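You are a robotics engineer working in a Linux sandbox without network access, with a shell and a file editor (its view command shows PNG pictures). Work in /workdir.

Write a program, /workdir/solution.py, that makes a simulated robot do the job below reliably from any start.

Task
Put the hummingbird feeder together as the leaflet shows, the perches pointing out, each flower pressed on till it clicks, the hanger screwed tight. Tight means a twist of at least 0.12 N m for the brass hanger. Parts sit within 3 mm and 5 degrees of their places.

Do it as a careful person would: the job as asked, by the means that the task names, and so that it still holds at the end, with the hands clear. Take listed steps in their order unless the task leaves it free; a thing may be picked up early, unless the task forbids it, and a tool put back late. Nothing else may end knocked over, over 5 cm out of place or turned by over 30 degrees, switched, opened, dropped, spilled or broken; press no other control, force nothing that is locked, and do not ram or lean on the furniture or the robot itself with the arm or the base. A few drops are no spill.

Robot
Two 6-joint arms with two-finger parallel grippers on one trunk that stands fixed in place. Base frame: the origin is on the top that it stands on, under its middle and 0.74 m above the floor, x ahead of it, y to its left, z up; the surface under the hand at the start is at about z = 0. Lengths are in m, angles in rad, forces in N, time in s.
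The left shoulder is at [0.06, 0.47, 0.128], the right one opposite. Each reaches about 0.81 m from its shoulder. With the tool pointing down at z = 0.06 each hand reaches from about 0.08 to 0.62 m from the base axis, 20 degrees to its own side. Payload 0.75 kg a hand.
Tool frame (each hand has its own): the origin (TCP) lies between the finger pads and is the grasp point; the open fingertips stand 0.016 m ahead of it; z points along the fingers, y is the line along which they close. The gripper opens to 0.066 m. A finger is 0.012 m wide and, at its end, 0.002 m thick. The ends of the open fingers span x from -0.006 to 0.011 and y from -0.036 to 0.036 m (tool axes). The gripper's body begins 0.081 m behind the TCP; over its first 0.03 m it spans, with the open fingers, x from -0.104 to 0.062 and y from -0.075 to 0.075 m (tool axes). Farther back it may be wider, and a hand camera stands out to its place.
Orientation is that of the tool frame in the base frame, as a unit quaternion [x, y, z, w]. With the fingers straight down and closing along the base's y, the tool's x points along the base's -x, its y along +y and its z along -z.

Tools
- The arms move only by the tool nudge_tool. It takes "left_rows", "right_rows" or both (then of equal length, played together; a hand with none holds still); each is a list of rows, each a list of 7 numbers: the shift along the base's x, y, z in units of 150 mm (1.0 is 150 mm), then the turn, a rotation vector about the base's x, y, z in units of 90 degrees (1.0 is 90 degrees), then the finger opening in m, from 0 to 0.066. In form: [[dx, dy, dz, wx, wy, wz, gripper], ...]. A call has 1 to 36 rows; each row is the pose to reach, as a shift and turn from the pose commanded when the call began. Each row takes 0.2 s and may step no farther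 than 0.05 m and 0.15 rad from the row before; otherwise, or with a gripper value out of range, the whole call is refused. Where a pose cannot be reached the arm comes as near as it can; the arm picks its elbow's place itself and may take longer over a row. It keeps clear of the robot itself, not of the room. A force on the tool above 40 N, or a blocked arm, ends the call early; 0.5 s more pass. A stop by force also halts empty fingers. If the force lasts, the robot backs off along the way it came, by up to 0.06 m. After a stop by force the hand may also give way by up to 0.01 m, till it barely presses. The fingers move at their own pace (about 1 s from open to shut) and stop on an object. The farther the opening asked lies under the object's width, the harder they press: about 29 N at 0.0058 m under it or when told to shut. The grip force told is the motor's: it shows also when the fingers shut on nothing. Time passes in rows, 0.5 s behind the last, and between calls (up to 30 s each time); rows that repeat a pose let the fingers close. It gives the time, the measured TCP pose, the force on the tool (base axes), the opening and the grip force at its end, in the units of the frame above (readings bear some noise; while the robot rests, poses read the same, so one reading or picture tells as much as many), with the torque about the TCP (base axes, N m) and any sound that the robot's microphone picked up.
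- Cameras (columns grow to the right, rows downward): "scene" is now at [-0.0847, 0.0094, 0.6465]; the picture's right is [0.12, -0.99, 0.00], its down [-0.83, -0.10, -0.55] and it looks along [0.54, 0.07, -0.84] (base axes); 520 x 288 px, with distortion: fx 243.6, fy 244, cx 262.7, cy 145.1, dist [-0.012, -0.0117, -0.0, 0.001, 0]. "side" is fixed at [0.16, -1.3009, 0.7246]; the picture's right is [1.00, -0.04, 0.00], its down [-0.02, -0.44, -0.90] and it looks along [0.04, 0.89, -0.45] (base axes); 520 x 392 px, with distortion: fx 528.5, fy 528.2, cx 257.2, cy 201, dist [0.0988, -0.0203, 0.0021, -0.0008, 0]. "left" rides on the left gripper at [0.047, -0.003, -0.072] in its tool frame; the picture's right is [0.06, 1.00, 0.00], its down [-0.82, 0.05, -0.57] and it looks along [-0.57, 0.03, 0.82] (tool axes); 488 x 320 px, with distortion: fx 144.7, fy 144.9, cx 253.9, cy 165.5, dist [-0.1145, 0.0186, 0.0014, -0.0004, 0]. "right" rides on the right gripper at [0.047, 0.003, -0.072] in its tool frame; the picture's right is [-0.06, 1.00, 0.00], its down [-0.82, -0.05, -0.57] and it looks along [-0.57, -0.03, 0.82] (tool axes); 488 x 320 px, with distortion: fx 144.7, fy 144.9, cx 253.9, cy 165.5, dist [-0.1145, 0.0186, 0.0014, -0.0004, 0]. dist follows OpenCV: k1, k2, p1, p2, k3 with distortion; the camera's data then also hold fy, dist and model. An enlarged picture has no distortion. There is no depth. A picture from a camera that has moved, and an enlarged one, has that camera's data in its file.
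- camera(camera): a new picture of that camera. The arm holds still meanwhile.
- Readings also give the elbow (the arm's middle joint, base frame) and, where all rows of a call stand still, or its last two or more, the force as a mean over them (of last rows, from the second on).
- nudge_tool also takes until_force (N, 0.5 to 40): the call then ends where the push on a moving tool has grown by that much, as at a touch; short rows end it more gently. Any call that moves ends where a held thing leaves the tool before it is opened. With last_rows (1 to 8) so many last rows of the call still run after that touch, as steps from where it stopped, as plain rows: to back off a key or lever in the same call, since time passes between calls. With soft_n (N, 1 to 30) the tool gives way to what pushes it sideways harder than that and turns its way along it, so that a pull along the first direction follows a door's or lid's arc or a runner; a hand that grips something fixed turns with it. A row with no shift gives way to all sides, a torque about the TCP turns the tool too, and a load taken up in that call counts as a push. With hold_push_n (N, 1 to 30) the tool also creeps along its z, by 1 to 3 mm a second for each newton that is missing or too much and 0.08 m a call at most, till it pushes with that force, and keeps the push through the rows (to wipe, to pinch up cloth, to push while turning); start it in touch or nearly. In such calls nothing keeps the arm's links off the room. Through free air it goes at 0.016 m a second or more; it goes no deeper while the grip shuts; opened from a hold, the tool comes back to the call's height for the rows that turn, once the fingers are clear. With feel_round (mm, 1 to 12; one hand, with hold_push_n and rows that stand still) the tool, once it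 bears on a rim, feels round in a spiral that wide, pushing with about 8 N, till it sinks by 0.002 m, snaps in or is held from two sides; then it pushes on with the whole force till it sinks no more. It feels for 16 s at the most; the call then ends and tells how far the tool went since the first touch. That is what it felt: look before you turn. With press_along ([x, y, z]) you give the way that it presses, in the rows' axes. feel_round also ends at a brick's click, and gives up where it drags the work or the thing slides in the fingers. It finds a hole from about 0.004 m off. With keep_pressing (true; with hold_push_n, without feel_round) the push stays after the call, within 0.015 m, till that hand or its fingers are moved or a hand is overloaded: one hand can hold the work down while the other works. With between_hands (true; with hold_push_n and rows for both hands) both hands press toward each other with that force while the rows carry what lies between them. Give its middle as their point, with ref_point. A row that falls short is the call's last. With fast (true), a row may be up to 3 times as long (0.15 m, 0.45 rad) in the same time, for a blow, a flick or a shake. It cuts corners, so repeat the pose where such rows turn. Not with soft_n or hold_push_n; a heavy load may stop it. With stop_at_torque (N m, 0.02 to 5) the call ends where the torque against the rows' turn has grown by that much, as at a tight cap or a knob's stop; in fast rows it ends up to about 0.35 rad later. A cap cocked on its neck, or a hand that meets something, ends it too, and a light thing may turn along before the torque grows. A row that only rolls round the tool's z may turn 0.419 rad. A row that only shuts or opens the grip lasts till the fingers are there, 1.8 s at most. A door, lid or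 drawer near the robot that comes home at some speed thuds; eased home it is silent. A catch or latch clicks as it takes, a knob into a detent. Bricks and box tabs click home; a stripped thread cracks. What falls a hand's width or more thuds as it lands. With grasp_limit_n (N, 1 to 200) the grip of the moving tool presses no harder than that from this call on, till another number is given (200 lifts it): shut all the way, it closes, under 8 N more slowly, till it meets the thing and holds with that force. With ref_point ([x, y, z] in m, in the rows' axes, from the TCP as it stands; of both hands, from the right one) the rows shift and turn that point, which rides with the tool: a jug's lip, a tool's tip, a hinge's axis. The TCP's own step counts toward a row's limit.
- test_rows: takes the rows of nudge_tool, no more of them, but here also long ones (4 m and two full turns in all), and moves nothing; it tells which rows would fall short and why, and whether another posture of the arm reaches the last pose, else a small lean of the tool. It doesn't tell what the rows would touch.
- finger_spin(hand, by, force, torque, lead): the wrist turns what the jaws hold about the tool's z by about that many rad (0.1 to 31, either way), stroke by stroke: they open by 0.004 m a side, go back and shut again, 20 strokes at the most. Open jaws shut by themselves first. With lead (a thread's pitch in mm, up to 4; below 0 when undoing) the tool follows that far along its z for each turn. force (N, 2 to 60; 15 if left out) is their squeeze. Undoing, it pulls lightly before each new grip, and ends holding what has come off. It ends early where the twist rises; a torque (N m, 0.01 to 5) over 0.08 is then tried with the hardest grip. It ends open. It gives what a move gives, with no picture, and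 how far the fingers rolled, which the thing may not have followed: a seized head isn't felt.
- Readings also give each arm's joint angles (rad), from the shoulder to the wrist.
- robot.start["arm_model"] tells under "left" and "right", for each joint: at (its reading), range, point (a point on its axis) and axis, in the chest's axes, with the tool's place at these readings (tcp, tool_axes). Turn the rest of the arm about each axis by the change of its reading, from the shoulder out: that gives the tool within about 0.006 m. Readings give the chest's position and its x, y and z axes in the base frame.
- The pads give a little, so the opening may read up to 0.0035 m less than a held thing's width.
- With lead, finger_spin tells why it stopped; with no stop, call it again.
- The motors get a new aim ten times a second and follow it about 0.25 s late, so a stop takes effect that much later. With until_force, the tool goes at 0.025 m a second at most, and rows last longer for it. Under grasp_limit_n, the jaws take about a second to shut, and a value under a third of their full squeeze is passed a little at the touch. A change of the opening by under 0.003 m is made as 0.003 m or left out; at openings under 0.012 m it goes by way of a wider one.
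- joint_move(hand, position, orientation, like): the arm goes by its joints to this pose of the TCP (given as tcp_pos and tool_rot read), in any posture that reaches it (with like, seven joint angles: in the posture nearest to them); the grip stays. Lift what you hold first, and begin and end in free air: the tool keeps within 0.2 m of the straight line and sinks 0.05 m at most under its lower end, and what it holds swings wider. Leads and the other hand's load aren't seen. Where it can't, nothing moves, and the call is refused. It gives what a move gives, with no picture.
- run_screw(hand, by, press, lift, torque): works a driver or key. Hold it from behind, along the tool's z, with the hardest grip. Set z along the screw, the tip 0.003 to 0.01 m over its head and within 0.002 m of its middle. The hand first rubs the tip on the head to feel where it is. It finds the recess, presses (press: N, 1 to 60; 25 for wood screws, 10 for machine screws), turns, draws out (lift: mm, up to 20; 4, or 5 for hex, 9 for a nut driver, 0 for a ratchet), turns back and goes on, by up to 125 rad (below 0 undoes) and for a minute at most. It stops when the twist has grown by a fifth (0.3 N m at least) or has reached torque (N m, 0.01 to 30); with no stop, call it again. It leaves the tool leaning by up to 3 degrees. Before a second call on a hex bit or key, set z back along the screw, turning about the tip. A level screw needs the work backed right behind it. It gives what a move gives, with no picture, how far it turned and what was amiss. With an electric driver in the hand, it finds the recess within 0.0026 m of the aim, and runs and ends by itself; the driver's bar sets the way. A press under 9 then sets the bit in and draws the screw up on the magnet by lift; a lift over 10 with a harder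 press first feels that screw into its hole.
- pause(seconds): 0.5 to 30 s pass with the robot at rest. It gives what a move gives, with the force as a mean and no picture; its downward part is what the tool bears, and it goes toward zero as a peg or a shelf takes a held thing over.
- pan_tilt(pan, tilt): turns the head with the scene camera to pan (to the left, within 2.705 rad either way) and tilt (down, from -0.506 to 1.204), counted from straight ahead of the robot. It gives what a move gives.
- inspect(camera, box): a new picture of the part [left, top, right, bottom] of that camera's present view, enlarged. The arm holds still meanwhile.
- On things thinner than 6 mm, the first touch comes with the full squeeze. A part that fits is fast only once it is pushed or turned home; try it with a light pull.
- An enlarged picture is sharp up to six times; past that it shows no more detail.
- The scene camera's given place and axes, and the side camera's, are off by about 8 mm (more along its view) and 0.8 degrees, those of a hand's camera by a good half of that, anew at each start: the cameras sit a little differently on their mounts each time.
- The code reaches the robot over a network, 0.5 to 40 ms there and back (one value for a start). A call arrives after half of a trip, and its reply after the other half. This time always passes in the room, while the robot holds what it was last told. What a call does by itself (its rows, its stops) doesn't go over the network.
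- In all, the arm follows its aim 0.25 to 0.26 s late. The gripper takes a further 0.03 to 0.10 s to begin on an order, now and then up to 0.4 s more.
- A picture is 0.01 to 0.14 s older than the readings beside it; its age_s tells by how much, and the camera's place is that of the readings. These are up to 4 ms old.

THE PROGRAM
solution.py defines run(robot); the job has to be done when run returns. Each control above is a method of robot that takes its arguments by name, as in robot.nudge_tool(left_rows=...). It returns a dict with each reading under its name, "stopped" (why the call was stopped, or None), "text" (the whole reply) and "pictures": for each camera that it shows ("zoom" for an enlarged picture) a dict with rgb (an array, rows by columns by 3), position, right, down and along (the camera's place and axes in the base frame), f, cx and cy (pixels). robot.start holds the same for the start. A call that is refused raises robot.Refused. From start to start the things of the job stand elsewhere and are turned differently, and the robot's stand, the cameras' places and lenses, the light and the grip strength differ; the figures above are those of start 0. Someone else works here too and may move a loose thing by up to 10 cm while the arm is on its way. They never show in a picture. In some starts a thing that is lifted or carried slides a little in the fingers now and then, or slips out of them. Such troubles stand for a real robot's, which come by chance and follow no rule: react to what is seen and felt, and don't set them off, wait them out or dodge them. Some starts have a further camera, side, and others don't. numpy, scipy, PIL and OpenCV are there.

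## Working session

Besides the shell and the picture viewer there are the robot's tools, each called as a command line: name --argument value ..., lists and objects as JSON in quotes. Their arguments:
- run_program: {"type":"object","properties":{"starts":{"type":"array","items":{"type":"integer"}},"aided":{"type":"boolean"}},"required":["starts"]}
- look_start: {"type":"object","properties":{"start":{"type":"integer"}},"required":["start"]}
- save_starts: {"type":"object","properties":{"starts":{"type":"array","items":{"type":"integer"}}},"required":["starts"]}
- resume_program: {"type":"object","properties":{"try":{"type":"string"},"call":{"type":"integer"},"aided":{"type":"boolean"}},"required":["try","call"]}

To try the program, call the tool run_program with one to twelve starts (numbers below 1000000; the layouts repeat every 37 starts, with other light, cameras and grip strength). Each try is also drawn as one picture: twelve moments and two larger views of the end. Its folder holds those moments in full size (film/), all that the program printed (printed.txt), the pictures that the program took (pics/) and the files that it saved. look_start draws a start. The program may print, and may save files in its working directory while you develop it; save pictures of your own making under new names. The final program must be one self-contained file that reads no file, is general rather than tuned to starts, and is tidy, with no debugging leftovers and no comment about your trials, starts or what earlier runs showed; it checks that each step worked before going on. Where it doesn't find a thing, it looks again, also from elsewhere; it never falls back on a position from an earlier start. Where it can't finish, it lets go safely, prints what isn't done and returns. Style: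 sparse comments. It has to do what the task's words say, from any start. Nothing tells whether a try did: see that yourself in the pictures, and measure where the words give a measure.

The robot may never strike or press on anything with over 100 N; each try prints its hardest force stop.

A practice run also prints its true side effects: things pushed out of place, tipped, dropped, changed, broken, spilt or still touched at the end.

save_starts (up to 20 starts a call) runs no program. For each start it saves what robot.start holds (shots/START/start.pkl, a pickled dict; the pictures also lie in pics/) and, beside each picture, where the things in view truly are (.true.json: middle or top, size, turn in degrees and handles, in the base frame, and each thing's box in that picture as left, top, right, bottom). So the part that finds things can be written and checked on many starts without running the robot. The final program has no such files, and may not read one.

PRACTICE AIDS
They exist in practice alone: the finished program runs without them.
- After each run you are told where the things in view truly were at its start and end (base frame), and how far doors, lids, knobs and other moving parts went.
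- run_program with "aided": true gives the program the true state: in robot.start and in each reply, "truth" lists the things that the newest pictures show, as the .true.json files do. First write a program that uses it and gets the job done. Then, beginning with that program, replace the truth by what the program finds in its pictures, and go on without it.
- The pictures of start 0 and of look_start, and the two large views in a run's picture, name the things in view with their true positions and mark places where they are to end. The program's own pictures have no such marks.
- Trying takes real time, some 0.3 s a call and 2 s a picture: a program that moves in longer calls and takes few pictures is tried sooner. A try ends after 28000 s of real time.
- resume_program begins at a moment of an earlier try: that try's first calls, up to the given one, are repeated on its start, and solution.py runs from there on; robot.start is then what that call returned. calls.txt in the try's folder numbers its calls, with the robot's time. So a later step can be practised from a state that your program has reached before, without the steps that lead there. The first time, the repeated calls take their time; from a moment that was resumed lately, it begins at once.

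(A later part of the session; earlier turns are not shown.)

```bash
cd /workdir && cat src/h_calibrate.py tools/dev.py scratch/full.py tools/b.sh tools/lib.py tools/sub.py tools/dbg.py; ls runs | tail -20
```

```text
def fit_fingers(arm, pics):
    """The fingers' fit in the camera's axes, which tells where the camera sits on the hand."""
    seen = [copy.copy(pic) for pic in pics]
    for pic in seen:
        pic.place, pic.hidden = np.eye(4), []
    model, told = fingers(arm.gap), inv(arm.told_mount)
    starts = [slide(seen[0], model, nudged(told, [0, 0, dz, 0, 0, 0]), seen[0].f / 12)[0] for dz in (-4, 0, 4)]
    return max((Fit(seen, model, W, 12, trust(5, 0.4), told) for W in starts + [inv(arm.mount)]), key=lambda f: f.score)


def solve_offsets(arm, sights, guess):
    """Zero errors of the joints, and the basin's pose, from how the camera saw the basin in several postures."""
    def basin(x):
        return pose([x[6], x[7], 0]) @ guess @ turn(Z * x[8] * DEG)

    def misfit(x):
        out = [x[:6] / 3, x[6:] / [10, 10, 3]]
        for q, seen, root in sights:
            camera = arm.chain.forward(q + x[:6] * DEG) @ arm.mount
            out.append(root @ difference(seen, inv(camera) @ basin(x)))
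        return np.concatenate(out)

    x = least_squares(misfit, np.r_[arm.offsets / DEG, 0, 0, 0], loss="soft_l1", f_scale=2).x
    arm.offsets = x[:6] * DEG
    return basin(x), norm(misfit(x)[9:].reshape(-1, 6))


def whitening(fit):
    spread = np.linalg.inv(fit.weights + trust(50, 20)) * 4 + np.linalg.inv(trust(0.3, 0.12))
    return np.linalg.cholesky(np.linalg.inv(spread)).T


def sight_basin(pic, basin, sure):
    """The bare basin's fit from an arm whose errors are not yet known."""
    W = slide(pic, BASIN.model, basin, pic.f * (0.05 if sure else 0.2))[0]
    rough = [Fit([pic], BASIN.model, W @ turn(Z * a * DEG), 16, trust(20, 3)) for a in ((0,) if sure > 2 else (0, -6, 6))]
    return max((Fit([pic], BASIN.model, fit.W, 6, trust(20, 3)) for fit in rough), key=lambda fit: fit.score)


def calibrate(arm, guess):
    """Learn the arm's errors by looking at the basin from all round. Gives the basin's pose."""
    pics, sights, basin, mounted = [], [], guess, False
    home = bearing(arm.shoulder - guess[:3, 3])
    views = ((300, 0, 0), (240, 0, 22), (240, 50, -22), (235, 100, 0), (330, 40, 0), (240, -30, -22), (235, -90, 15))
    arm.opening = 66
    for count, (distance, yaw, tilt) in enumerate(views, 1):
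        middle = apply(basin, BASIN.mark)
        T = arm.facing(middle, distance, home + yaw * DEG, tilt * DEG, 26 * DEG)
        if not arm.admits(T):
            continue
        arm.move(T)
        tips = apply(arm.tool, [(x, y, z) for x in (-5, 20) for y in (-48, 48) for z in (15, -10)])
        pics.append(arm.picture(np.vstack([ball(middle, 105 if sights else 150), tips])))
        if len(pics) in (1, 3) or count == len(views):
            fit = fit_fingers(arm, pics)
            if fit.score > 0.5:
                arm.mount, mounted = inv(fit.W), True
        pic = arm.view(pics[-1], pics[-1].tool)
        fit = sight_basin(pic, basin, len(sights))
        if fit.score > 0.6:
            sights.append((pic.q, inv(pic.place) @ fit.W, whitening(fit)))
            basin, misfits = solve_offsets(arm, sights, guess)
    if len(sights) < 5 or not mounted or np.sort(misfits)[-2] > 8:
        arm.offsets = np.zeros(6)
        raise Trouble(f"the views of the {arm.hand} hand do not agree")
    arm.limber()
    arm.known = True
    return basin
import pickle, time, os, glob, io, sys, traceback
np.set_printoptions(precision=1,suppress=True,linewidth=200)
exec(open('/workdir/tools/draw.py').read())
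class Spy:
    def __init__(s,robot): s.r=robot; s.start=robot.start; s.Refused=robot.Refused; s.n=0; s.t=robot.start['t']; s.last=robot.start; s.truth={}; s.tests=0
    def __getattr__(s,k):
        f=getattr(s.r,k)
        def call(**kw):
            r=f(**kw); s.n+=1
            if 't' in r: s.t=r['t']; s.last=r
            if 'truth' in r and k in('inspect','camera'): s.truth=r['truth']
            if k=='test_rows': s.tests+=1; return r
            for line in r['text'].split('\n'):
                if line.strip() and 'stops so far' not in line and k not in('inspect','camera') and not re.match(r'(left|right)_(tcp|tool|contact|torque|finger|joint|elbow|mean)|t:|chest|head|picture|zoom|scene|truth|(left|right) joints allow',line): log('   >>',k,line[:400])
            return r
        return call
_print=print
def print(*a,**k):
    _print(*a,file=open('log.txt','a'))
    if re.search('Trying|No |RESULT|Not done|Done|Giving',' '.join(map(str,a))): _print(' '.join(map(str,a))[:150],flush=True)
def log(*a): print('[%4d %5.0f]'%(SPY.n,SPY.t),*a)
class _P(pickle.Pickler):
    def persistent_id(s,o):
        if isinstance(o,Spy): return 'robot'
        if o is getattr(SPY,'Refused',0): return 'Refused'
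        if isinstance(o,Kind): return [k for k,v in globals().items() if v is o][0]
        if isinstance(o,type) and o.__name__ in globals() and globals()[o.__name__] is o and o.__module__==Spy.__module__: return o.__name__
class _U(pickle.Unpickler):
    def persistent_load(s,k): return SPY if k=='robot' else SPY.Refused if k=='Refused' else globals()[k]
def dump(name,*things):
    os.makedirs('dbg',exist_ok=True); _P(open('dbg/'+name+'.pkl','wb')).dump(things)
def checkpoint(state,name):
    os.makedirs('/workdir/scratch/ck',exist_ok=True)
    r=SPY.pause(seconds=0.5)
    _P(open('/workdir/scratch/ck/%.1f_%s.pkl'%(SPY.t,'_'.join(map(str,r['left_tcp_pos']))),'wb')).dump((state,name,SPY.n))
    log('CHECKPOINT',name,'call',SPY.n,'t',SPY.t)
def restore():
    if SPY.start['t']==0: return None,None
    key=np.r_[SPY.t/100,SPY.start['left_tcp_pos']]
    def far(f):
        v=np.array(list(map(float,os.path.basename(f)[:-4].split('_')))); v[0]/=100
        return np.linalg.norm(v-key)
    f=min(glob.glob('/workdir/scratch/ck/*.pkl'),key=far); print('restore',f,far(f))
    state,name,SPY.n=_U(open(f,'rb')).load()
    for arm in state.arms: arm.note(SPY.start); arm.command_present_pose()
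    return state,name
NSHOW=[0]
def show(pic,tag,*fits):
    os.makedirs('dbg',exist_ok=True); im=pic.rgb.copy()
    for model,W in fits:
        try: draw(pic,model,W,1,im)
        except Exception: pass
    NSHOW[0]+=1; Image.fromarray(im).save('dbg/%03d_%s.jpg'%(NSHOW[0],tag.replace(' ','')),quality=92); return '#%d'%NSHOW[0]
def keep(tag,*things):
    things=list(things)
    for k,p in enumerate(things):
        if isinstance(p,Picture): p=things[k]=copy.copy(p); p.smooth=None; p.tints={}
    dump('%03d_%s'%(NSHOW[0],tag.replace(' ','')),*things)
def fmt(W): return '%s tilt %.0f@%.0f yaw %.0f'%(W[:3,3],angle(W[:3,2],Z)/DEG,bearing(W[:,2])/DEG,bearing(W[:,0])/DEG)
def rel(A,B): return difference(A,B)/np.r_[1,1,1,DEG,DEG,DEG]
def ffmt(f): return 'score %.2f/%.2f share %.2f'%(f.score,f.inner,f.share)
def after(owner,name):
    def deco(g):
        f=getattr(owner,name) if owner else globals()[name]
        def h(*a,**k):
            t=time.process_time(); r=f(*a,**k); g(r,*a,**k)
            if time.process_time()-t>4 and not owner: log('   slow',name,'%.1f'%(time.process_time()-t))
            return r
        setattr(owner,name,h) if owner else globals().__setitem__(name,h)
    return deco
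def spy(robot):
    global SPY
    SPY=Spy(robot); return SPY
def truth_near(p,name):
    T=[t for t in (SPY.truth.get('things',[]) if isinstance(SPY.truth,dict) else SPY.truth) if name in t['name']]
    return min(T,key=lambda t:norm(np.array(t['centre'])*1000-p)) if T else None
@after(None,'identify')
def _(f,pics,kind,guessed):
    t=f and truth_near(apply(f.W,kind.mark),kind.name.split()[-1])
    log('identify',kind.name,*[show(pic,'id_'+kind.name,*([(kind.model,f.W)] if f else [])) for pic in pics],*((ffmt(f),fmt(f.W)) if f else ('NONE',)),*(('TRUE',np.array(t['centre'])*1000,t['foot_top_z'],t['tilt']) if t else ())); keep('id',*pics,kind,GUESS[0],t)
GUESS=[None]
@after(None,'guesses')
def _(g,pic,kind,at,floors):
    GUESS[0]=(at,floors)
    if not g: log('no guess',kind.name,at[:2],show(pic,'no_'+kind.name)); keep('no',pic,kind,at,floors)
@after(Arm,'send')
def _(r,arm,aims,**k):
    if r: log('   SHORT',r[:20],'wanted',np.array(aims[-1])*100,'q',arm.q*100,'slack',round(min(arm.chain.slack(q) for q in aims)))
@after(None,'follow_part')
def _(f,pic,kind,W):
    log('  follow',kind.name,show(pic,'fo_'+kind.name,(kind.model,f.W)),ffmt(f),rel(W,f.W)); keep('fo',pic,kind,W)
@after(None,'fit_load')
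def _(f,pic,load):
    d=twist(load.H,inv(pic.tool)@f.W)
    log('  held',show(pic,'held_'+load.kind.name,(f.model,f.W)),ffmt(f),'hold moved',apply(inv(pic.tool)@f.W,load.point)-apply(load.H,load.point),d[3:]/DEG); keep('held',pic,load)
@after(Job,'fit_feeder')
def _(f,job,pic,at=None):
    log('  feeder',show(pic,'feeder',(f.model,f.W)),ffmt(f),fmt(f.W) if job.basin is None or at is not None else rel(job.basin,f.W)); keep('feeder',pic,job.basin,job.placed,at)
@after(None,'sight_basin')
def _(f,pic,basin,sure): show(pic,'cal',(f.model,f.W)); f.score<0.75 and log('  cal view',NSHOW,ffmt(f))
@after(None,'solve_offsets')
def _(r,arm,sights,guess): arm.dev=r[1]
@after(None,'calibrate')
def _(B,arm,guess): log('calibrated',arm.hand,arm.offsets/DEG,fmt(B),'misfits',arm.dev,'mount',rel(arm.told_mount,arm.mount))
@after(Job,'survey')
def _(r,job):
    os.makedirs('dbg',exist_ok=True); NSHOW[0]+=1; Image.fromarray(job.top.smooth[::-1,::-1].astype(np.uint8)).save('dbg/%03d_top.jpg'%NSHOW[0],quality=92); keep('top',*job.pics,job.seen); log('survey #%d'%NSHOW[0])
@after(Job,'choose')
def _(r,job,arm,kind,fit,aims):
    g=r[0]; T=g.tool(fit.W); log('  grasp',arm.hand,getattr(r[1],'__name__','lay'),'width',g.hold.width,'pitch %.0f tilt %.0f side %.0f skew'%(angle(g.H[:3,2],-Z)/DEG,angle(T[:3,2],-Z)/DEG,camera_side(T)/DEG),rotvec(g.skew)/DEG,'tests',SPY.tests)
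@after(Job,'pick')
def _(r,job,arm,grasp,W): log('  picked gap',arm.gap,'force',arm.reply[arm.hand+'_finger_force'])
@after(Job,'vantage')
def _(V,job,arm,T): log('  vantage',(V[:3,3]-T[:3,3]),'tilt %.0f side %.0f'%(angle(T[:3,2],-Z)/DEG,camera_side(T)/DEG),'at',T[:3,3])
@after(Job,'touch_down')
def _(W,job,arm,T): log('  set down',fmt(W))
@after(None,'basin_site')
def _(W,arms,top,seen): log('site',fmt(seen),'->',W is not None and fmt(W))
TRACK=[None]
@after(Arm,'follow')
def _(r,arm,path,free=True):
    if TRACK[0] is not None: TRACK[1].append('%s%s'%('' if free else '!',-arm.miss(TRACK[0]))+('' if free else 'F%.0f'%arm.force[2]))
def tracked(name,pos):
    f=getattr(Job,name)
    def h(job,*a):
        TRACK[:]=[a[pos],[]]
        try: r=f(job,*a); return r
        finally: log('  '+name,' '.join(TRACK[1])); TRACK[:]=[None]
    setattr(Job,name,h)
tracked('lower',1); tracked('seat',1)
@after(Job,'press_flower')
def _(r,job,arm,goal): log('  pressed',r)
@after(Arm,'press')
def _(r,arm,force): TRACK[0] is None and log('   press',force,arm.tool[:3,3],arm.force)
def side_shot(P,r,tag,cam='side'):
    if cam in SPY.start['pictures']:
        lens=Picture(SPY.start['pictures'][cam]); pic=enlarged(SPY,cam,lens,lens.pixels(ball(np.array(P),r))); return show(pic,tag)
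LIMIT=[12]
_recover=Job.recover
def recover(job):
    e=sys.exc_info()[1]
    if e is not None and not isinstance(e,Trouble): print('RESULT exception',repr(e)); print(traceback.format_exc())
    if job.troubles>LIMIT[0]: raise SystemExit('too many troubles')
    _recover(job)
Job.recover=recover
@after(Job,'confirm')
def _(r,job,kind):
    log('  confirm',kind.name,r,'real %.0f'%(time.time()-T0)); job.troubles+=not r
    if job.troubles>LIMIT[0]: raise SystemExit('too many troubles')
T0=time.time()
def judge():
    r=SPY.camera(camera='scene'); T=r.get('truth')
    if not T: return
    T=T['things'] if isinstance(T,dict) else T
    b=[t for t in T if 'nectar' in t['name']][0]
    for t in T:
        d=(np.array(t['centre'])-b['centre'])*1000
        if norm(flat(d))<130: log('TRUTH',t['name'],'r %.1f at %.1f z %.0f'%(norm(flat(d)),wrap(bearing(d)-(b['yaw']+45)*DEG,np.pi/2)/DEG,t['centre'][2]*1000),t['foot_top_z'],'yaw',wrap(t['yaw']-b['yaw']-45,90),'tilt',t['tilt'])

ROLLS=[]
@after(Arm,'roll')
def _(r,arm,to,push): ROLLS.append('%.0f/%.0f'%(r*100,arm.force[2]))
@after(Job,'unhand')
def _(r,job,arm,opening):
    if ROLLS: log('  stroke',' '.join(ROLLS),'tips',apply(inv(job.basin),apply(arm.tool,[0,0,TIPS[2]]))); ROLLS.clear()
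def run(robot):
    robot=spy(robot); job,name=restore()
    names=[k.name for k in STEPS]
    try:
        if job is None:
            job=Job(robot); job.prepare(); job.use(None); checkpoint(job,"prepared")
        else: job.troubles=0
        for kind in STEPS:
            if job.free_seats(kind): job.step(kind); job.use(None); checkpoint(job,kind.name)
        job.review(PERCH)
    except job.mishaps as trouble:
        print("Giving up:", trouble); print(traceback.format_exc())
    job.finish(); judge(); side_shot(apply(job.basin,60*Z),130,'end','scene'); print('RESULT real %.0f s'%(time.time()-T0))
cd /workdir && python3 tools/build.py src/[a-y]_*.py tools/dev.py "$@" && python3 -m py_compile solution.py && date
import glob,pickle,sys
for _f in sorted(glob.glob('/workdir/src/[a-y]_*.py')):
    exec(compile(open(_f).read(),_f,'exec'))
np.set_printoptions(precision=2,suppress=True,linewidth=200)
exec(open('/workdir/tools/draw.py').read())
def load(run): return pickle.load(open(glob.glob(f'/workdir/runs/{run}*/log.pkl')[0],'rb'))
def load_ck(pattern):
    class U(pickle.Unpickler):
        def persistent_load(s,k): return None if k in('robot','Refused') else globals()[k]
    return U(open(glob.glob('/workdir/scratch/ck/'+pattern+'*')[0],'rb')).load()[0]
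class _U(pickle.Unpickler):
    def persistent_load(s,k): return None if k in('robot','Refused') else globals()[k]
def ld(run,n):
    things=_U(open(glob.glob(f'/workdir/runs/{run}*/dbg/{n:03d}_*.pkl')[0],'rb')).load()
    for p in things:
        if isinstance(p,Picture): p.smooth=cv2.GaussianBlur(p.rgb.astype(np.float32),(0,0),0.7)
    return things
def sub(p,a,b):
    p='/workdir/'+p if '/' in p else __import__('glob').glob('/workdir/src/'+p+'_*.py')[0]
    s=open(p).read(); assert s.count(a)==1,(p,a,s.count(a)); open(p,'w').write(s.replace(a,b))
import sys,glob
from PIL import Image, ImageDraw
run=sys.argv[1]; a,b=(int(v) for v in sys.argv[2].split('-')); cols=int(sys.argv[3]) if len(sys.argv)>3 else 4; scale=float(sys.argv[4]) if len(sys.argv)>4 else 0.8
fs=[f for f in sorted(glob.glob(f'/workdir/runs/{run}*/dbg/*.jpg')) if a<=int(f.split('/')[-1][:3])<=b and (len(sys.argv)<6 or sys.argv[5] in f)]
w,h=int(490*scale),int(322*scale)
M=Image.new('RGB',(w*cols,h*((len(fs)+cols-1)//cols))); d=ImageDraw.Draw(M)
for k,f in enumerate(fs):
    i=Image.open(f); s=min(w/i.width,h/i.height); M.paste(i.resize((int(i.width*s),int(i.height*s)),Image.LANCZOS),((k%cols)*w,(k//cols)*h)); d.text(((k%cols)*w+2,(k//cols)*h+2),f.split('/')[-1][:-4],fill=(255,0,255))
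M.save('/workdir/scratch/a.png'); print(len(fs))
025_start18
025_start3
025_start9
026_start1
026_start17
026_start2
026_start4
027_start1
028_start1
029_start1
030_start1
031_start1
032_start1
033_start1
034_start2
035_start2
036_start2
036_start4
036_start5
036_start6
```

```bash
cd /workdir && grep -n -E "CHECKPOINT|Trying|No |SHORT|force|stopped|>>" runs/036_start2/log.txt | grep -v "picked gap" | cut -c1-260 | head -60
```

```text
18:[  94   110] CHECKPOINT prepared call 94 t 109.8
75:[ 266   304] CHECKPOINT perch call 266 t 303.5
90:[ 303   345] CHECKPOINT gasket call 303 t 344.7
111:Trying again: the basin is not where it was
129:[ 384   448] CHECKPOINT cover call 384 t 447.5
192:[ 597   698] CHECKPOINT bee guard call 597 t 697.6
211:[ 682   774]    >> nudge_tool heard: snap
224:[ 717   818]    >> nudge_tool heard: snap
237:[ 754   862]    >> nudge_tool heard: snap
250:[ 788   902]    >> nudge_tool heard: snap
255:[ 795   916] CHECKPOINT flower call 795 t 915.7
270:[ 829   953] CHECKPOINT ant moat call 829 t 952.6
298:[1010  1178]    >> nudge_tool stopped in row 2 (left hand): the force on the tool passed its limit at 40 N (the readings are from after the stop); the commanded pose is now the measured one
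299:[1011  1179]    SHORT stopped in row 2 (le wanted [ 112.6   21.7  164.4    8.7  124.  -247.3] q [ 112.7   22.5  163.9    9.   124.1 -248.1] slack 139
302:[1015  1190] CHECKPOINT hanger call 1015 t 1189.6
```

```bash
cd /workdir && awk '/CHECKPOINT perch/,/CHECKPOINT cover/' runs/036_start2/log.txt | cut -c1-330
```

```text
[ 266   304] CHECKPOINT perch call 266 t 303.5
[ 271   304]   feeder #61 score 0.97/0.75 share 1.00 [241.3  80.1 -10. ] tilt 1@44 yaw -40
[ 271   304] survey #62
[ 275   310] identify gasket #63 #64 score 0.90/0.97 share 1.00 [386.1 319.2   8.3] tilt 1@1 yaw -0
[ 275   310]   grasp left lay width 7.3 pitch 0 tilt 1 side 151 skew [0. 0. 0.] tests 19
[ 277   313]   follow gasket #65 score 0.87/0.96 share 0.70 [-0.7  0.2 -0.3 -0.3 -0.1  0.7]
[ 283   320]   picked gap 5.8999999999999995 force 33.1
[ 283   320]   vantage [ 0.  0. 86.] tilt 0 side 185 at [239.3 155.3  41.8]
[ 285   323]   held #66 score 0.99/1.00 share 0.53 hold moved [-0.1 -0.3  0.6] [ 0.1 -0.2 -1.3]
[ 286   323]   feeder #67 score 0.95/0.59 share 0.48 [-0.7 -0.9  0.1  0.1 -0.3  0. ]
[ 293   331]   lower [-0.7 -1.  14.1] [ 0.6 -0.1 13. ] [ 0.1 -0.2 12.6] ![-0.5 -0.1  5.7]F3 ![-0.1 -0.3  3.3]F6
[ 297   335]   seat ![-0.1 -0.3  3.2]F9 ![-0.1 -0.4  3.1]F14 ![-0.2 -0.4  3.1]F16 ![-0.2 -0.4  3. ]F25
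[ 301   340]   feeder #68 score 0.92/0.48 share 0.61 [ 0.2  0.3 -1.4  0.1  0.3  0. ]
[ 301   340]   follow gasket #69 score 0.98/0.77 share 0.96 [ 1.2 -1.1 -0.1  0.4  1.   2.8]
[ 301   340]   confirm gasket True real 451
[ 303   345] CHECKPOINT gasket call 303 t 344.7
[ 308   345]   feeder #70 score 0.82/0.62 share 1.00 [241.9  80.5 -11.1] tilt 0@32 yaw -40
[ 308   345] survey #71
[ 312   352] identify cover #72 #73 score 0.99/0.88 share 1.00 [ 431.7 -231.4    9. ] tilt 5@-47 yaw -17
[ 312   352]   grasp right lay width 32 pitch 24 tilt 19 side 133 skew [0. 0. 0.] tests 19
[ 314   357]   follow cover #74 score 0.93/0.83 share 0.84 [-1.6 -0.1  0.8  0.   0.5 -0.3]
[ 321   364]   picked gap 30.4 force 32.7
[ 321   364]   vantage [-102.7  -39.5   80. ] tilt 24 side -69 at [240.3  90.3  53.8]
[ 324   370]   held #75 score 0.95/0.85 share 0.57 hold moved [-1.2 -0.2  1. ] [-0.4 -0.3  0.3]
[ 325   370]   feeder #76 score 0.52/0.64 share 0.20 [ 4.   4.9  2.  -0.  -0.5  1.6]
[ 326   370]   feeder #77 score 0.73/0.30 share 0.14 [239.6  80.4  -3.2] tilt 1@172 yaw -20
[ 326   370]   vantage [ 125.7 -142.5   80. ] tilt 24 side 221 at [238.9  80.9  53.1]
[ 328   376]   held #78 score 0.98/0.80 share 0.57 hold moved [-0.1  0.   0.4] [-0.   0.3 -0.1]
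[ 329   376]   feeder #79 score 0.45/0.41 share 0.17 [ 4.2  3.4 -2.1 -0.1  0.6 -6.6]
[ 330   376]   feeder #80 score 0.75/0.31 share 0.14 [243.1  85.6 -13.6] tilt 0@90 yaw -55
[ 330   376]   feeder #81 score 0.71/0.35 share 0.15 [239.3  95.1 -18.5] tilt 1@95 yaw -55
[ 330   376]   feeder #82 score 0.41/0.29 share 0.29 [265.8 318.1  22.3] tilt 1@118 yaw 7
[ 331   376]   vantage [-109.5  -10.5   80. ] tilt 24 side -85 at [242.9  85.8  42.9]
[ 333   384]   held #83 score 0.98/0.84 share 0.59 hold moved [ 0.4  0.  -0.3] [ 0.2 -0.7 -0. ]
[ 334   384]   feeder #84 score 0.36/0.30 share 0.19 [-1.7  0.1  7.2 -0.4  0.2  5.4]
[ 335   384]   feeder #85 score 0.58/0.41 share 0.20 [249.3  91.8 -11.7] tilt 0@-21 yaw -41
Trying again: the basin is not where it was
[ 343   398]   set down [ 391.3 -366.     2.5] tilt 0@-135 yaw 49
[ 349   404] identify cover #86 #87 score 0.88/0.83 share 1.00 [ 390.7 -365.6    2.9] tilt 1@41 yaw 49
[ 349   404]   grasp right lay width 32 pitch 24 tilt 23 side 206 skew [0. 0. 0.] tests 21
[ 351   407]   follow cover #88 score 0.77/0.78 share 0.86 [ 0.5 -0.2 -0.5 -0.  -0.  -0.1]
[ 358   414]   picked gap 31.0 force 33.4
[ 359   414]   vantage [-107.7  -22.3   80. ] tilt 24 side -78 at [242.9  86.8  42. ]
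[ 361   418]   held #89 score 0.95/0.87 share 0.58 hold moved [ 0.2 -0.1 -0.3] [ 0. -1. -0.]
[ 362   418]   feeder #90 score 0.33/0.51 share 0.23 [-2.3 13.4 10.2 -0.   0.2  5. ]
[ 363   418]   feeder #91 score 0.63/0.33 share 0.21 [241.6  86.4  -6.9] tilt 1@-56 yaw -35
[ 363   418]   vantage [ 100.  -161.6   80. ] tilt 23 side 212 at [243.   86.8  48.5]
[ 365   423]   held #92 score 0.95/0.84 share 0.59 hold moved [-0.2 -0.1  0.2] [-0.1  0.1  0.3]
[ 366   423]   feeder #93 score 0.72/0.54 share 0.15 [ 2.9 -0.4  4.7 -0.4 -0.8 -3. ]
[ 376   435]   lower [ 1.3  0.8 17.1] [ 1.4  0.6 16. ] [ 0.8 -1.3 14.2] [ 0.7 -1.3 14.2] [ 0.1 -1.3 14.6] ![ 0.9 -0.3 13.2]F4 ![ 0.6 -0.3  7.9]F2
[ 378   438]   seat ![ 0.6 -0.1  3.5]F2 ![ 0.5 -0.   1.8]F7
[ 382   442]   feeder #94 score 0.88/0.69 share 0.62 [ 1.2  0.7  0.4  0.1 -0.1  0.2]
[ 382   442]   follow cover #95 score 0.97/0.90 share 1.00 [-0.6  0.6  0.9  0.5 -0.5  0.1]
[ 382   442]   confirm cover True real 680
[ 384   448] CHECKPOINT cover call 384 t 447.5
```

```bash
cd /workdir && python3 tools/dbg.py 036_start2 75-95 4 0.8; sed -n 270,310p runs/036_start2/log.txt | cut -c1-330
```

```text
21
[ 829   953] CHECKPOINT ant moat call 829 t 952.6
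[ 834   953]   feeder #175 score 0.94/0.86 share 1.00 [240.   82.1 -10.6] tilt 1@24 yaw -39
[ 834   953] survey #176
[ 838   960] identify hanger #177 #178 score 0.96/0.63 share 1.00 [433.9 437.9   5.3] tilt 2@6 yaw 91
[ 838   960]   grasp left lay width 24 pitch 0 tilt 2 side -84 skew [0. 0. 0.] tests 38
[ 840   966]   follow hanger #179 score 0.88/0.83 share 1.00 [-0.5  0.2  0.2 -1.2  1.  -0. ]
[ 846   972]   picked gap 23.8 force 32.6
[ 846   972]   vantage [ 8.5 23.5 31. ] tilt 1 side 250 at [241.3  91.9 109.4]
[ 848   976]   held #180 score 0.93/0.58 share 0.97 hold moved [-0.2  0.  -1.3] [-0.  -0.2  3.1]
[ 849   976]   feeder #181 score 0.90/0.85 share 0.61 [-0.1 -0.4 -0.9 -0.1 -0.4  0.1]
[ 857   984]   lower [-1.   0.3  7.3] [-0.6  0.4  7.2] [ 2.3  0.3 10. ] [2.1 1.1 9.6] [1.6 0.5 9.6] ![0.6 0.2 3.5]F2 ![0.  0.1 0.1]F7
[ 859   985]   seat ![-0.   0.2  0.2]F2 ![-0.   0.2  0. ]F7
[ 863   990]   feeder #182 score 0.90/0.90 share 0.99 [ 0.8  0.1 -0.6 -0.1 -0.2  0.1]
[ 863   990]   follow hanger #183 score 0.72/0.69 share 1.00 [-1.1 -0.5  0.7 -1.7 -0.1  4.4]
[ 863   990]   follow hanger #184 score 0.68/0.48 share 1.00 [-1.1  1.1  0.1  1.8 -4.8 -6.3]
[ 863   990]   follow hanger #185 score 0.50/0.63 share 1.00 [-1.2  0.8  0.5 -0.5  2.5 22.5]
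[ 863   990]   follow hanger #186 score 0.56/0.57 share 1.00 [-0.8  0.9  0.6 -2.   2.7  7.1]
[ 863   990]   follow hanger #187 score 0.62/0.65 share 1.00 [ 0.3  1.4  0.7  2.5  0.5 19.3]
[ 863   990]   follow hanger #188 score 0.72/0.45 share 1.00 [ 1.1  0.9  0.8 -0.3 -1.4  5.1]
[ 867   995]   feeder #189 score 0.90/0.84 share 0.62 [-0.3 -0.2 -0.1 -0.2  0.  -0.1]
[ 891  1022]   stroke 2/16 -2/16 8/15 10/19 7/19 7/19 7/18 9/15 8/18 3/22 6/16 7/16 9/18 4/18 6/20 1/19 5/18 tips [  0.3  -1.9 108. ]
[ 896  1034]   feeder #190 score 0.95/0.82 share 0.60 [0.5 0.4 0.4 0.3 0.  0.2]
[ 921  1061]   stroke -9/18 -9/16 3/18 7/18 11/17 11/18 7/16 3/20 10/18 9/18 8/17 11/21 6/17 9/16 10/18 10/16 6/18 7/18 tips [ -0.1   2.7 106. ]
[ 926  1074]   feeder #191 score 0.94/0.83 share 0.60 [ 0.6  0.3 -0.4 -0.   0.  -0.7]
[ 951  1101]   stroke -6/11 -2/16 16/14 22/17 27/18 28/22 30/23 29/22 20/18 14/18 12/17 23/17 16/16 15/16 24/16 19/15 13/17 14/15 tips [  3.1  -4.2 104.9]
[ 956  1113]   feeder #192 score 0.90/0.81 share 0.59 [-9.9 -1.1  0.3  0.3 -0.3 -8.3]
[ 981  1141]   stroke -3/16 -4/17 6/17 2/16 6/18 5/18 4/16 8/17 3/20 5/17 6/16 7/18 9/20 5/19 11/19 7/18 10/19 6/15 tips [ -2.5  -2.7 103.8]
[ 986  1153]   feeder #193 score 0.91/0.83 share 0.57 [-0.2 -1.  -0.2 -0.1  0.1  0.7]
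[1010  1178]    >> nudge_tool stopped in row 2 (left hand): the force on the tool passed its limit at 40 N (the readings are from after the stop); the commanded pose is now the measured one
[1011  1179]    SHORT stopped in row 2 (le wanted [ 112.6   21.7  164.4    8.7  124.  -247.3] q [ 112.7   22.5  163.9    9.   124.1 -248.1] slack 139
[1011  1179]   stroke -14/13 -7/15 5/17 9/18 4/15 10/16 10/18 7/15 7/16 6/17 13/16 8/18 9/21 16/18 22/21 29/17 36/19 tips [  0.3  -5.  103.1]
[1012  1181]   confirm hanger True real 1923
[1015  1190] CHECKPOINT hanger call 1015 t 1189.6
[1017  1193]   feeder #194 score 0.89/0.73 share 0.41 [ 1.5 -2.3  2.1  0.8  0.4  2.4]
[1017  1193]   follow perch #195 score 0.97/0.73 share 0.90 [-1.1 -0.3 -0.  -0.3  4.2 -0.6]
[1017  1193]   confirm perch True real 1931
[1019  1195]   feeder #196 score 0.92/0.78 share 0.36 [-1.1 -0.1 -0.3 -0.6  0.6 -0.8]
[1019  1195]   follow perch #197 score 0.92/0.82 share 0.84 [-0.8 -0.6  0.  -1.1  3.7 -0.1]
[1019  1195]   confirm perch True real 1932
[1021  1199]   feeder #198 score 0.91/0.69 share 0.41 [ 2.6  0.1 -1.5 -0.2 -0.8  0.2]
[1021  1199]   follow perch #199 score 0.97/0.82 share 0.90 [0.  0.1 0.2 1.2 3.5 0.4]
```

View /workdir/scratch/a.png

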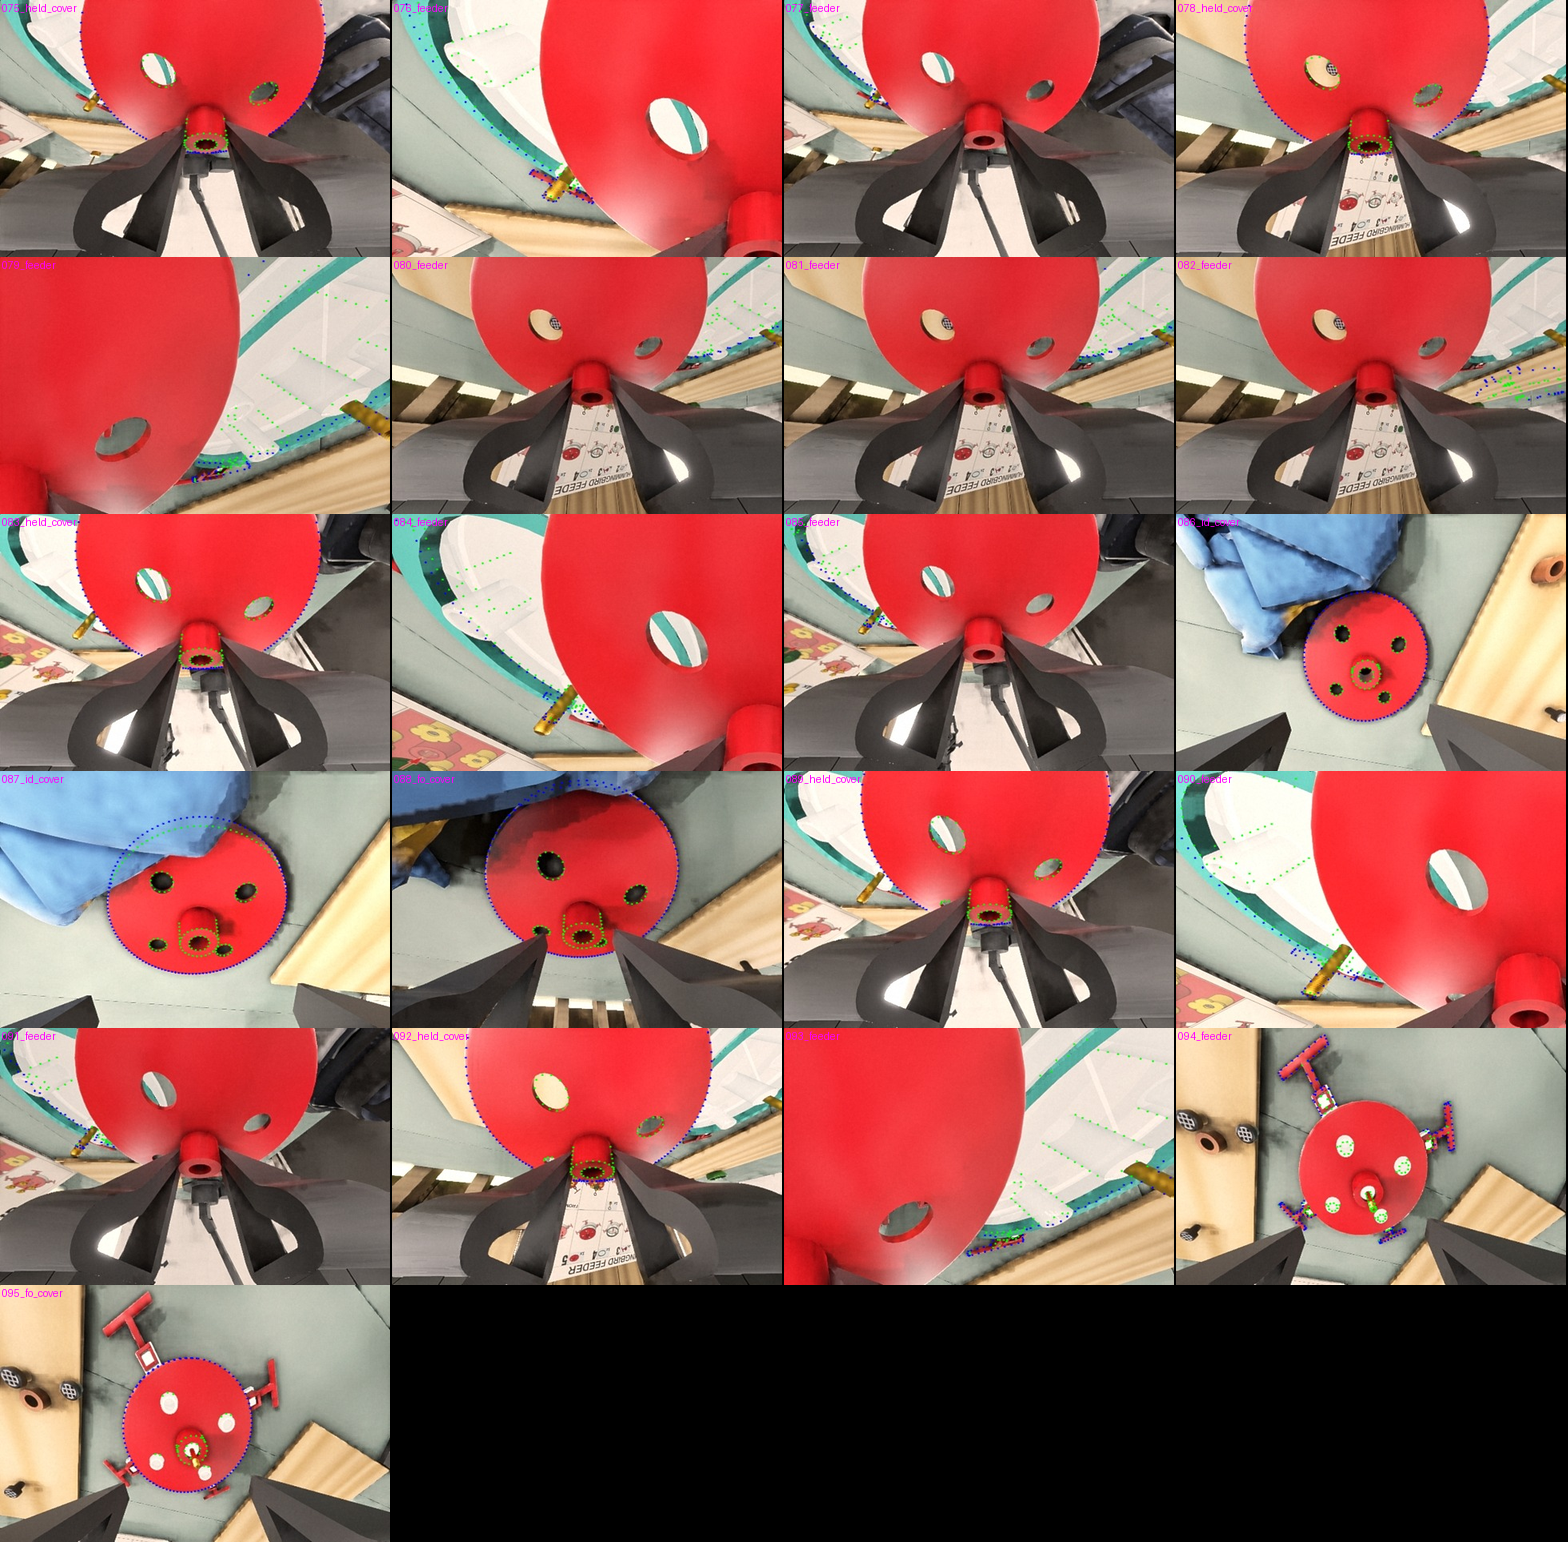

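```bash
cd /workdir && ls runs/036_start2 | head; sed -n 1003,1016p runs/036_start2/calls.txt | cut -c1-420; for s in 2 4 5 6; do grep -E "vantage|identify" runs/036_start$s/log.txt | sed -E 's/.*identify ([a-z]+).*/\1/; s/.*vantage (\[[^]]*\]).*/  \1/' | tr '\n' ' '; echo; done
```

```text
calls.txt
dbg
film
film.png
log.txt
pics
printed.txt
solution.py
1003 1170.5 s nudge_tool
1004 1171.7 s nudge_tool
1005 1172.8 s nudge_tool
1006 1173.9 s nudge_tool
1007 1175.1 s nudge_tool
1008 1176.2 s nudge_tool
1009 1177.3 s nudge_tool
1010 1178.1 s nudge_tool
1011 1178.9 s joint_move
1012 1180.8 s nudge_tool
1013 1186.3 s nudge_tool
1014 1188.6 s nudge_tool
1015 1189.6 s pause
1016 1193.2 s nudge_tool
hanger perch   [-19.4  15.8  45. ] perch   [16.2 19.1 45. ] perch   [-83.5  71.6  45. ] perch perch   [ 19.2 -16.   45. ] gasket   [ 0.  0. 86.] cover   [-102.7  -39.5   80. ]   [ 125.7 -142.5   80. ]   [-109.5  -10.5   80. ] cover   [-107.7  -22.3   80. ]   [ 100.  -161.6   80. ] bee   [ 0.  0. 45.]   [ 0.  0. 45.]   [ 0.  0. 45.] bee   [ 0.  0. 45.] bee   [ 72.1 -83.1  45. ] bee   [-15. -20.  45.]   [-14.5 -20.4  45. ] flower   [-19.2 -16.   45. ]   [-19.1 -16.1  45. ]   [-19.1 -16.1  45. ] flower   [  4.4 -24.6  45. ] flower   [ 0.  0. 45.] flower   [-22.7 -10.5  45. ] ant   [24.9  1.7 56. ] hanger   [ 8.5 23.5 31. ] 
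hanger perch   [17.4 18.  45. ] perch   [76.6 79.  45. ] perch   [-17.5 -17.9  45. ] perch   [ 17.9 -17.4  45. ] gasket   [ 0.  0. 86.] cover   [-82.  -73.3  80. ]   [-77.9 -77.7  80. ] bee   [ 0.  0. 45.] bee   [ 0.  0. 45.] bee   [ 0.  0. 45.] bee   [ 0.  0. 45.] flower   [-21.  -13.6  45. ]   [-21.  -13.6  45. ]   [-20.9 -13.7  45. ]   [-20.9 -13.8  45. ] flower   [ 22.8 -10.2  45. ] flower   [  27.9 -106.4   45. ] flower flower flower   [-70.2 -56.4  45. ]   [-70.8 -55.6  45. ] ant   [21.6 12.5 56. ] hanger hanger   [ -6.3 -24.2  31. ] 
hanger perch   [13.2 21.2 45. ] perch   [57.5 93.8 45. ] perch   [-13.  -21.4  45. ] perch   [56.1 94.6 45. ] gasket   [ 0.  0. 86.] gasket   [ 0.  0. 86.] cover   [ -93.4 -165.5   80. ]   [ -95.1 -164.5   80. ] cover   [-122.5 -145.2   80. ]   [-122.4 -145.4   80. ] cover   [175.2 -73.6  80. ] cover   [-109.9 -155.    80. ] bee   [ 0.  0. 45.] bee   [ 0.  0. 45.] bee   [ 0.  0. 45.] bee   [ 0.  0. 45.] bee   [ 0.  0. 45.] bee   [ 0.  0. 45.] bee   [ 0.  0. 45.] 
hanger perch   [-188.5  -24.1   45. ] perch   [-15.6 108.9  45. ] perch perch perch perch perch perch perch perch perch perch perch perch perch perch perch perch 
```

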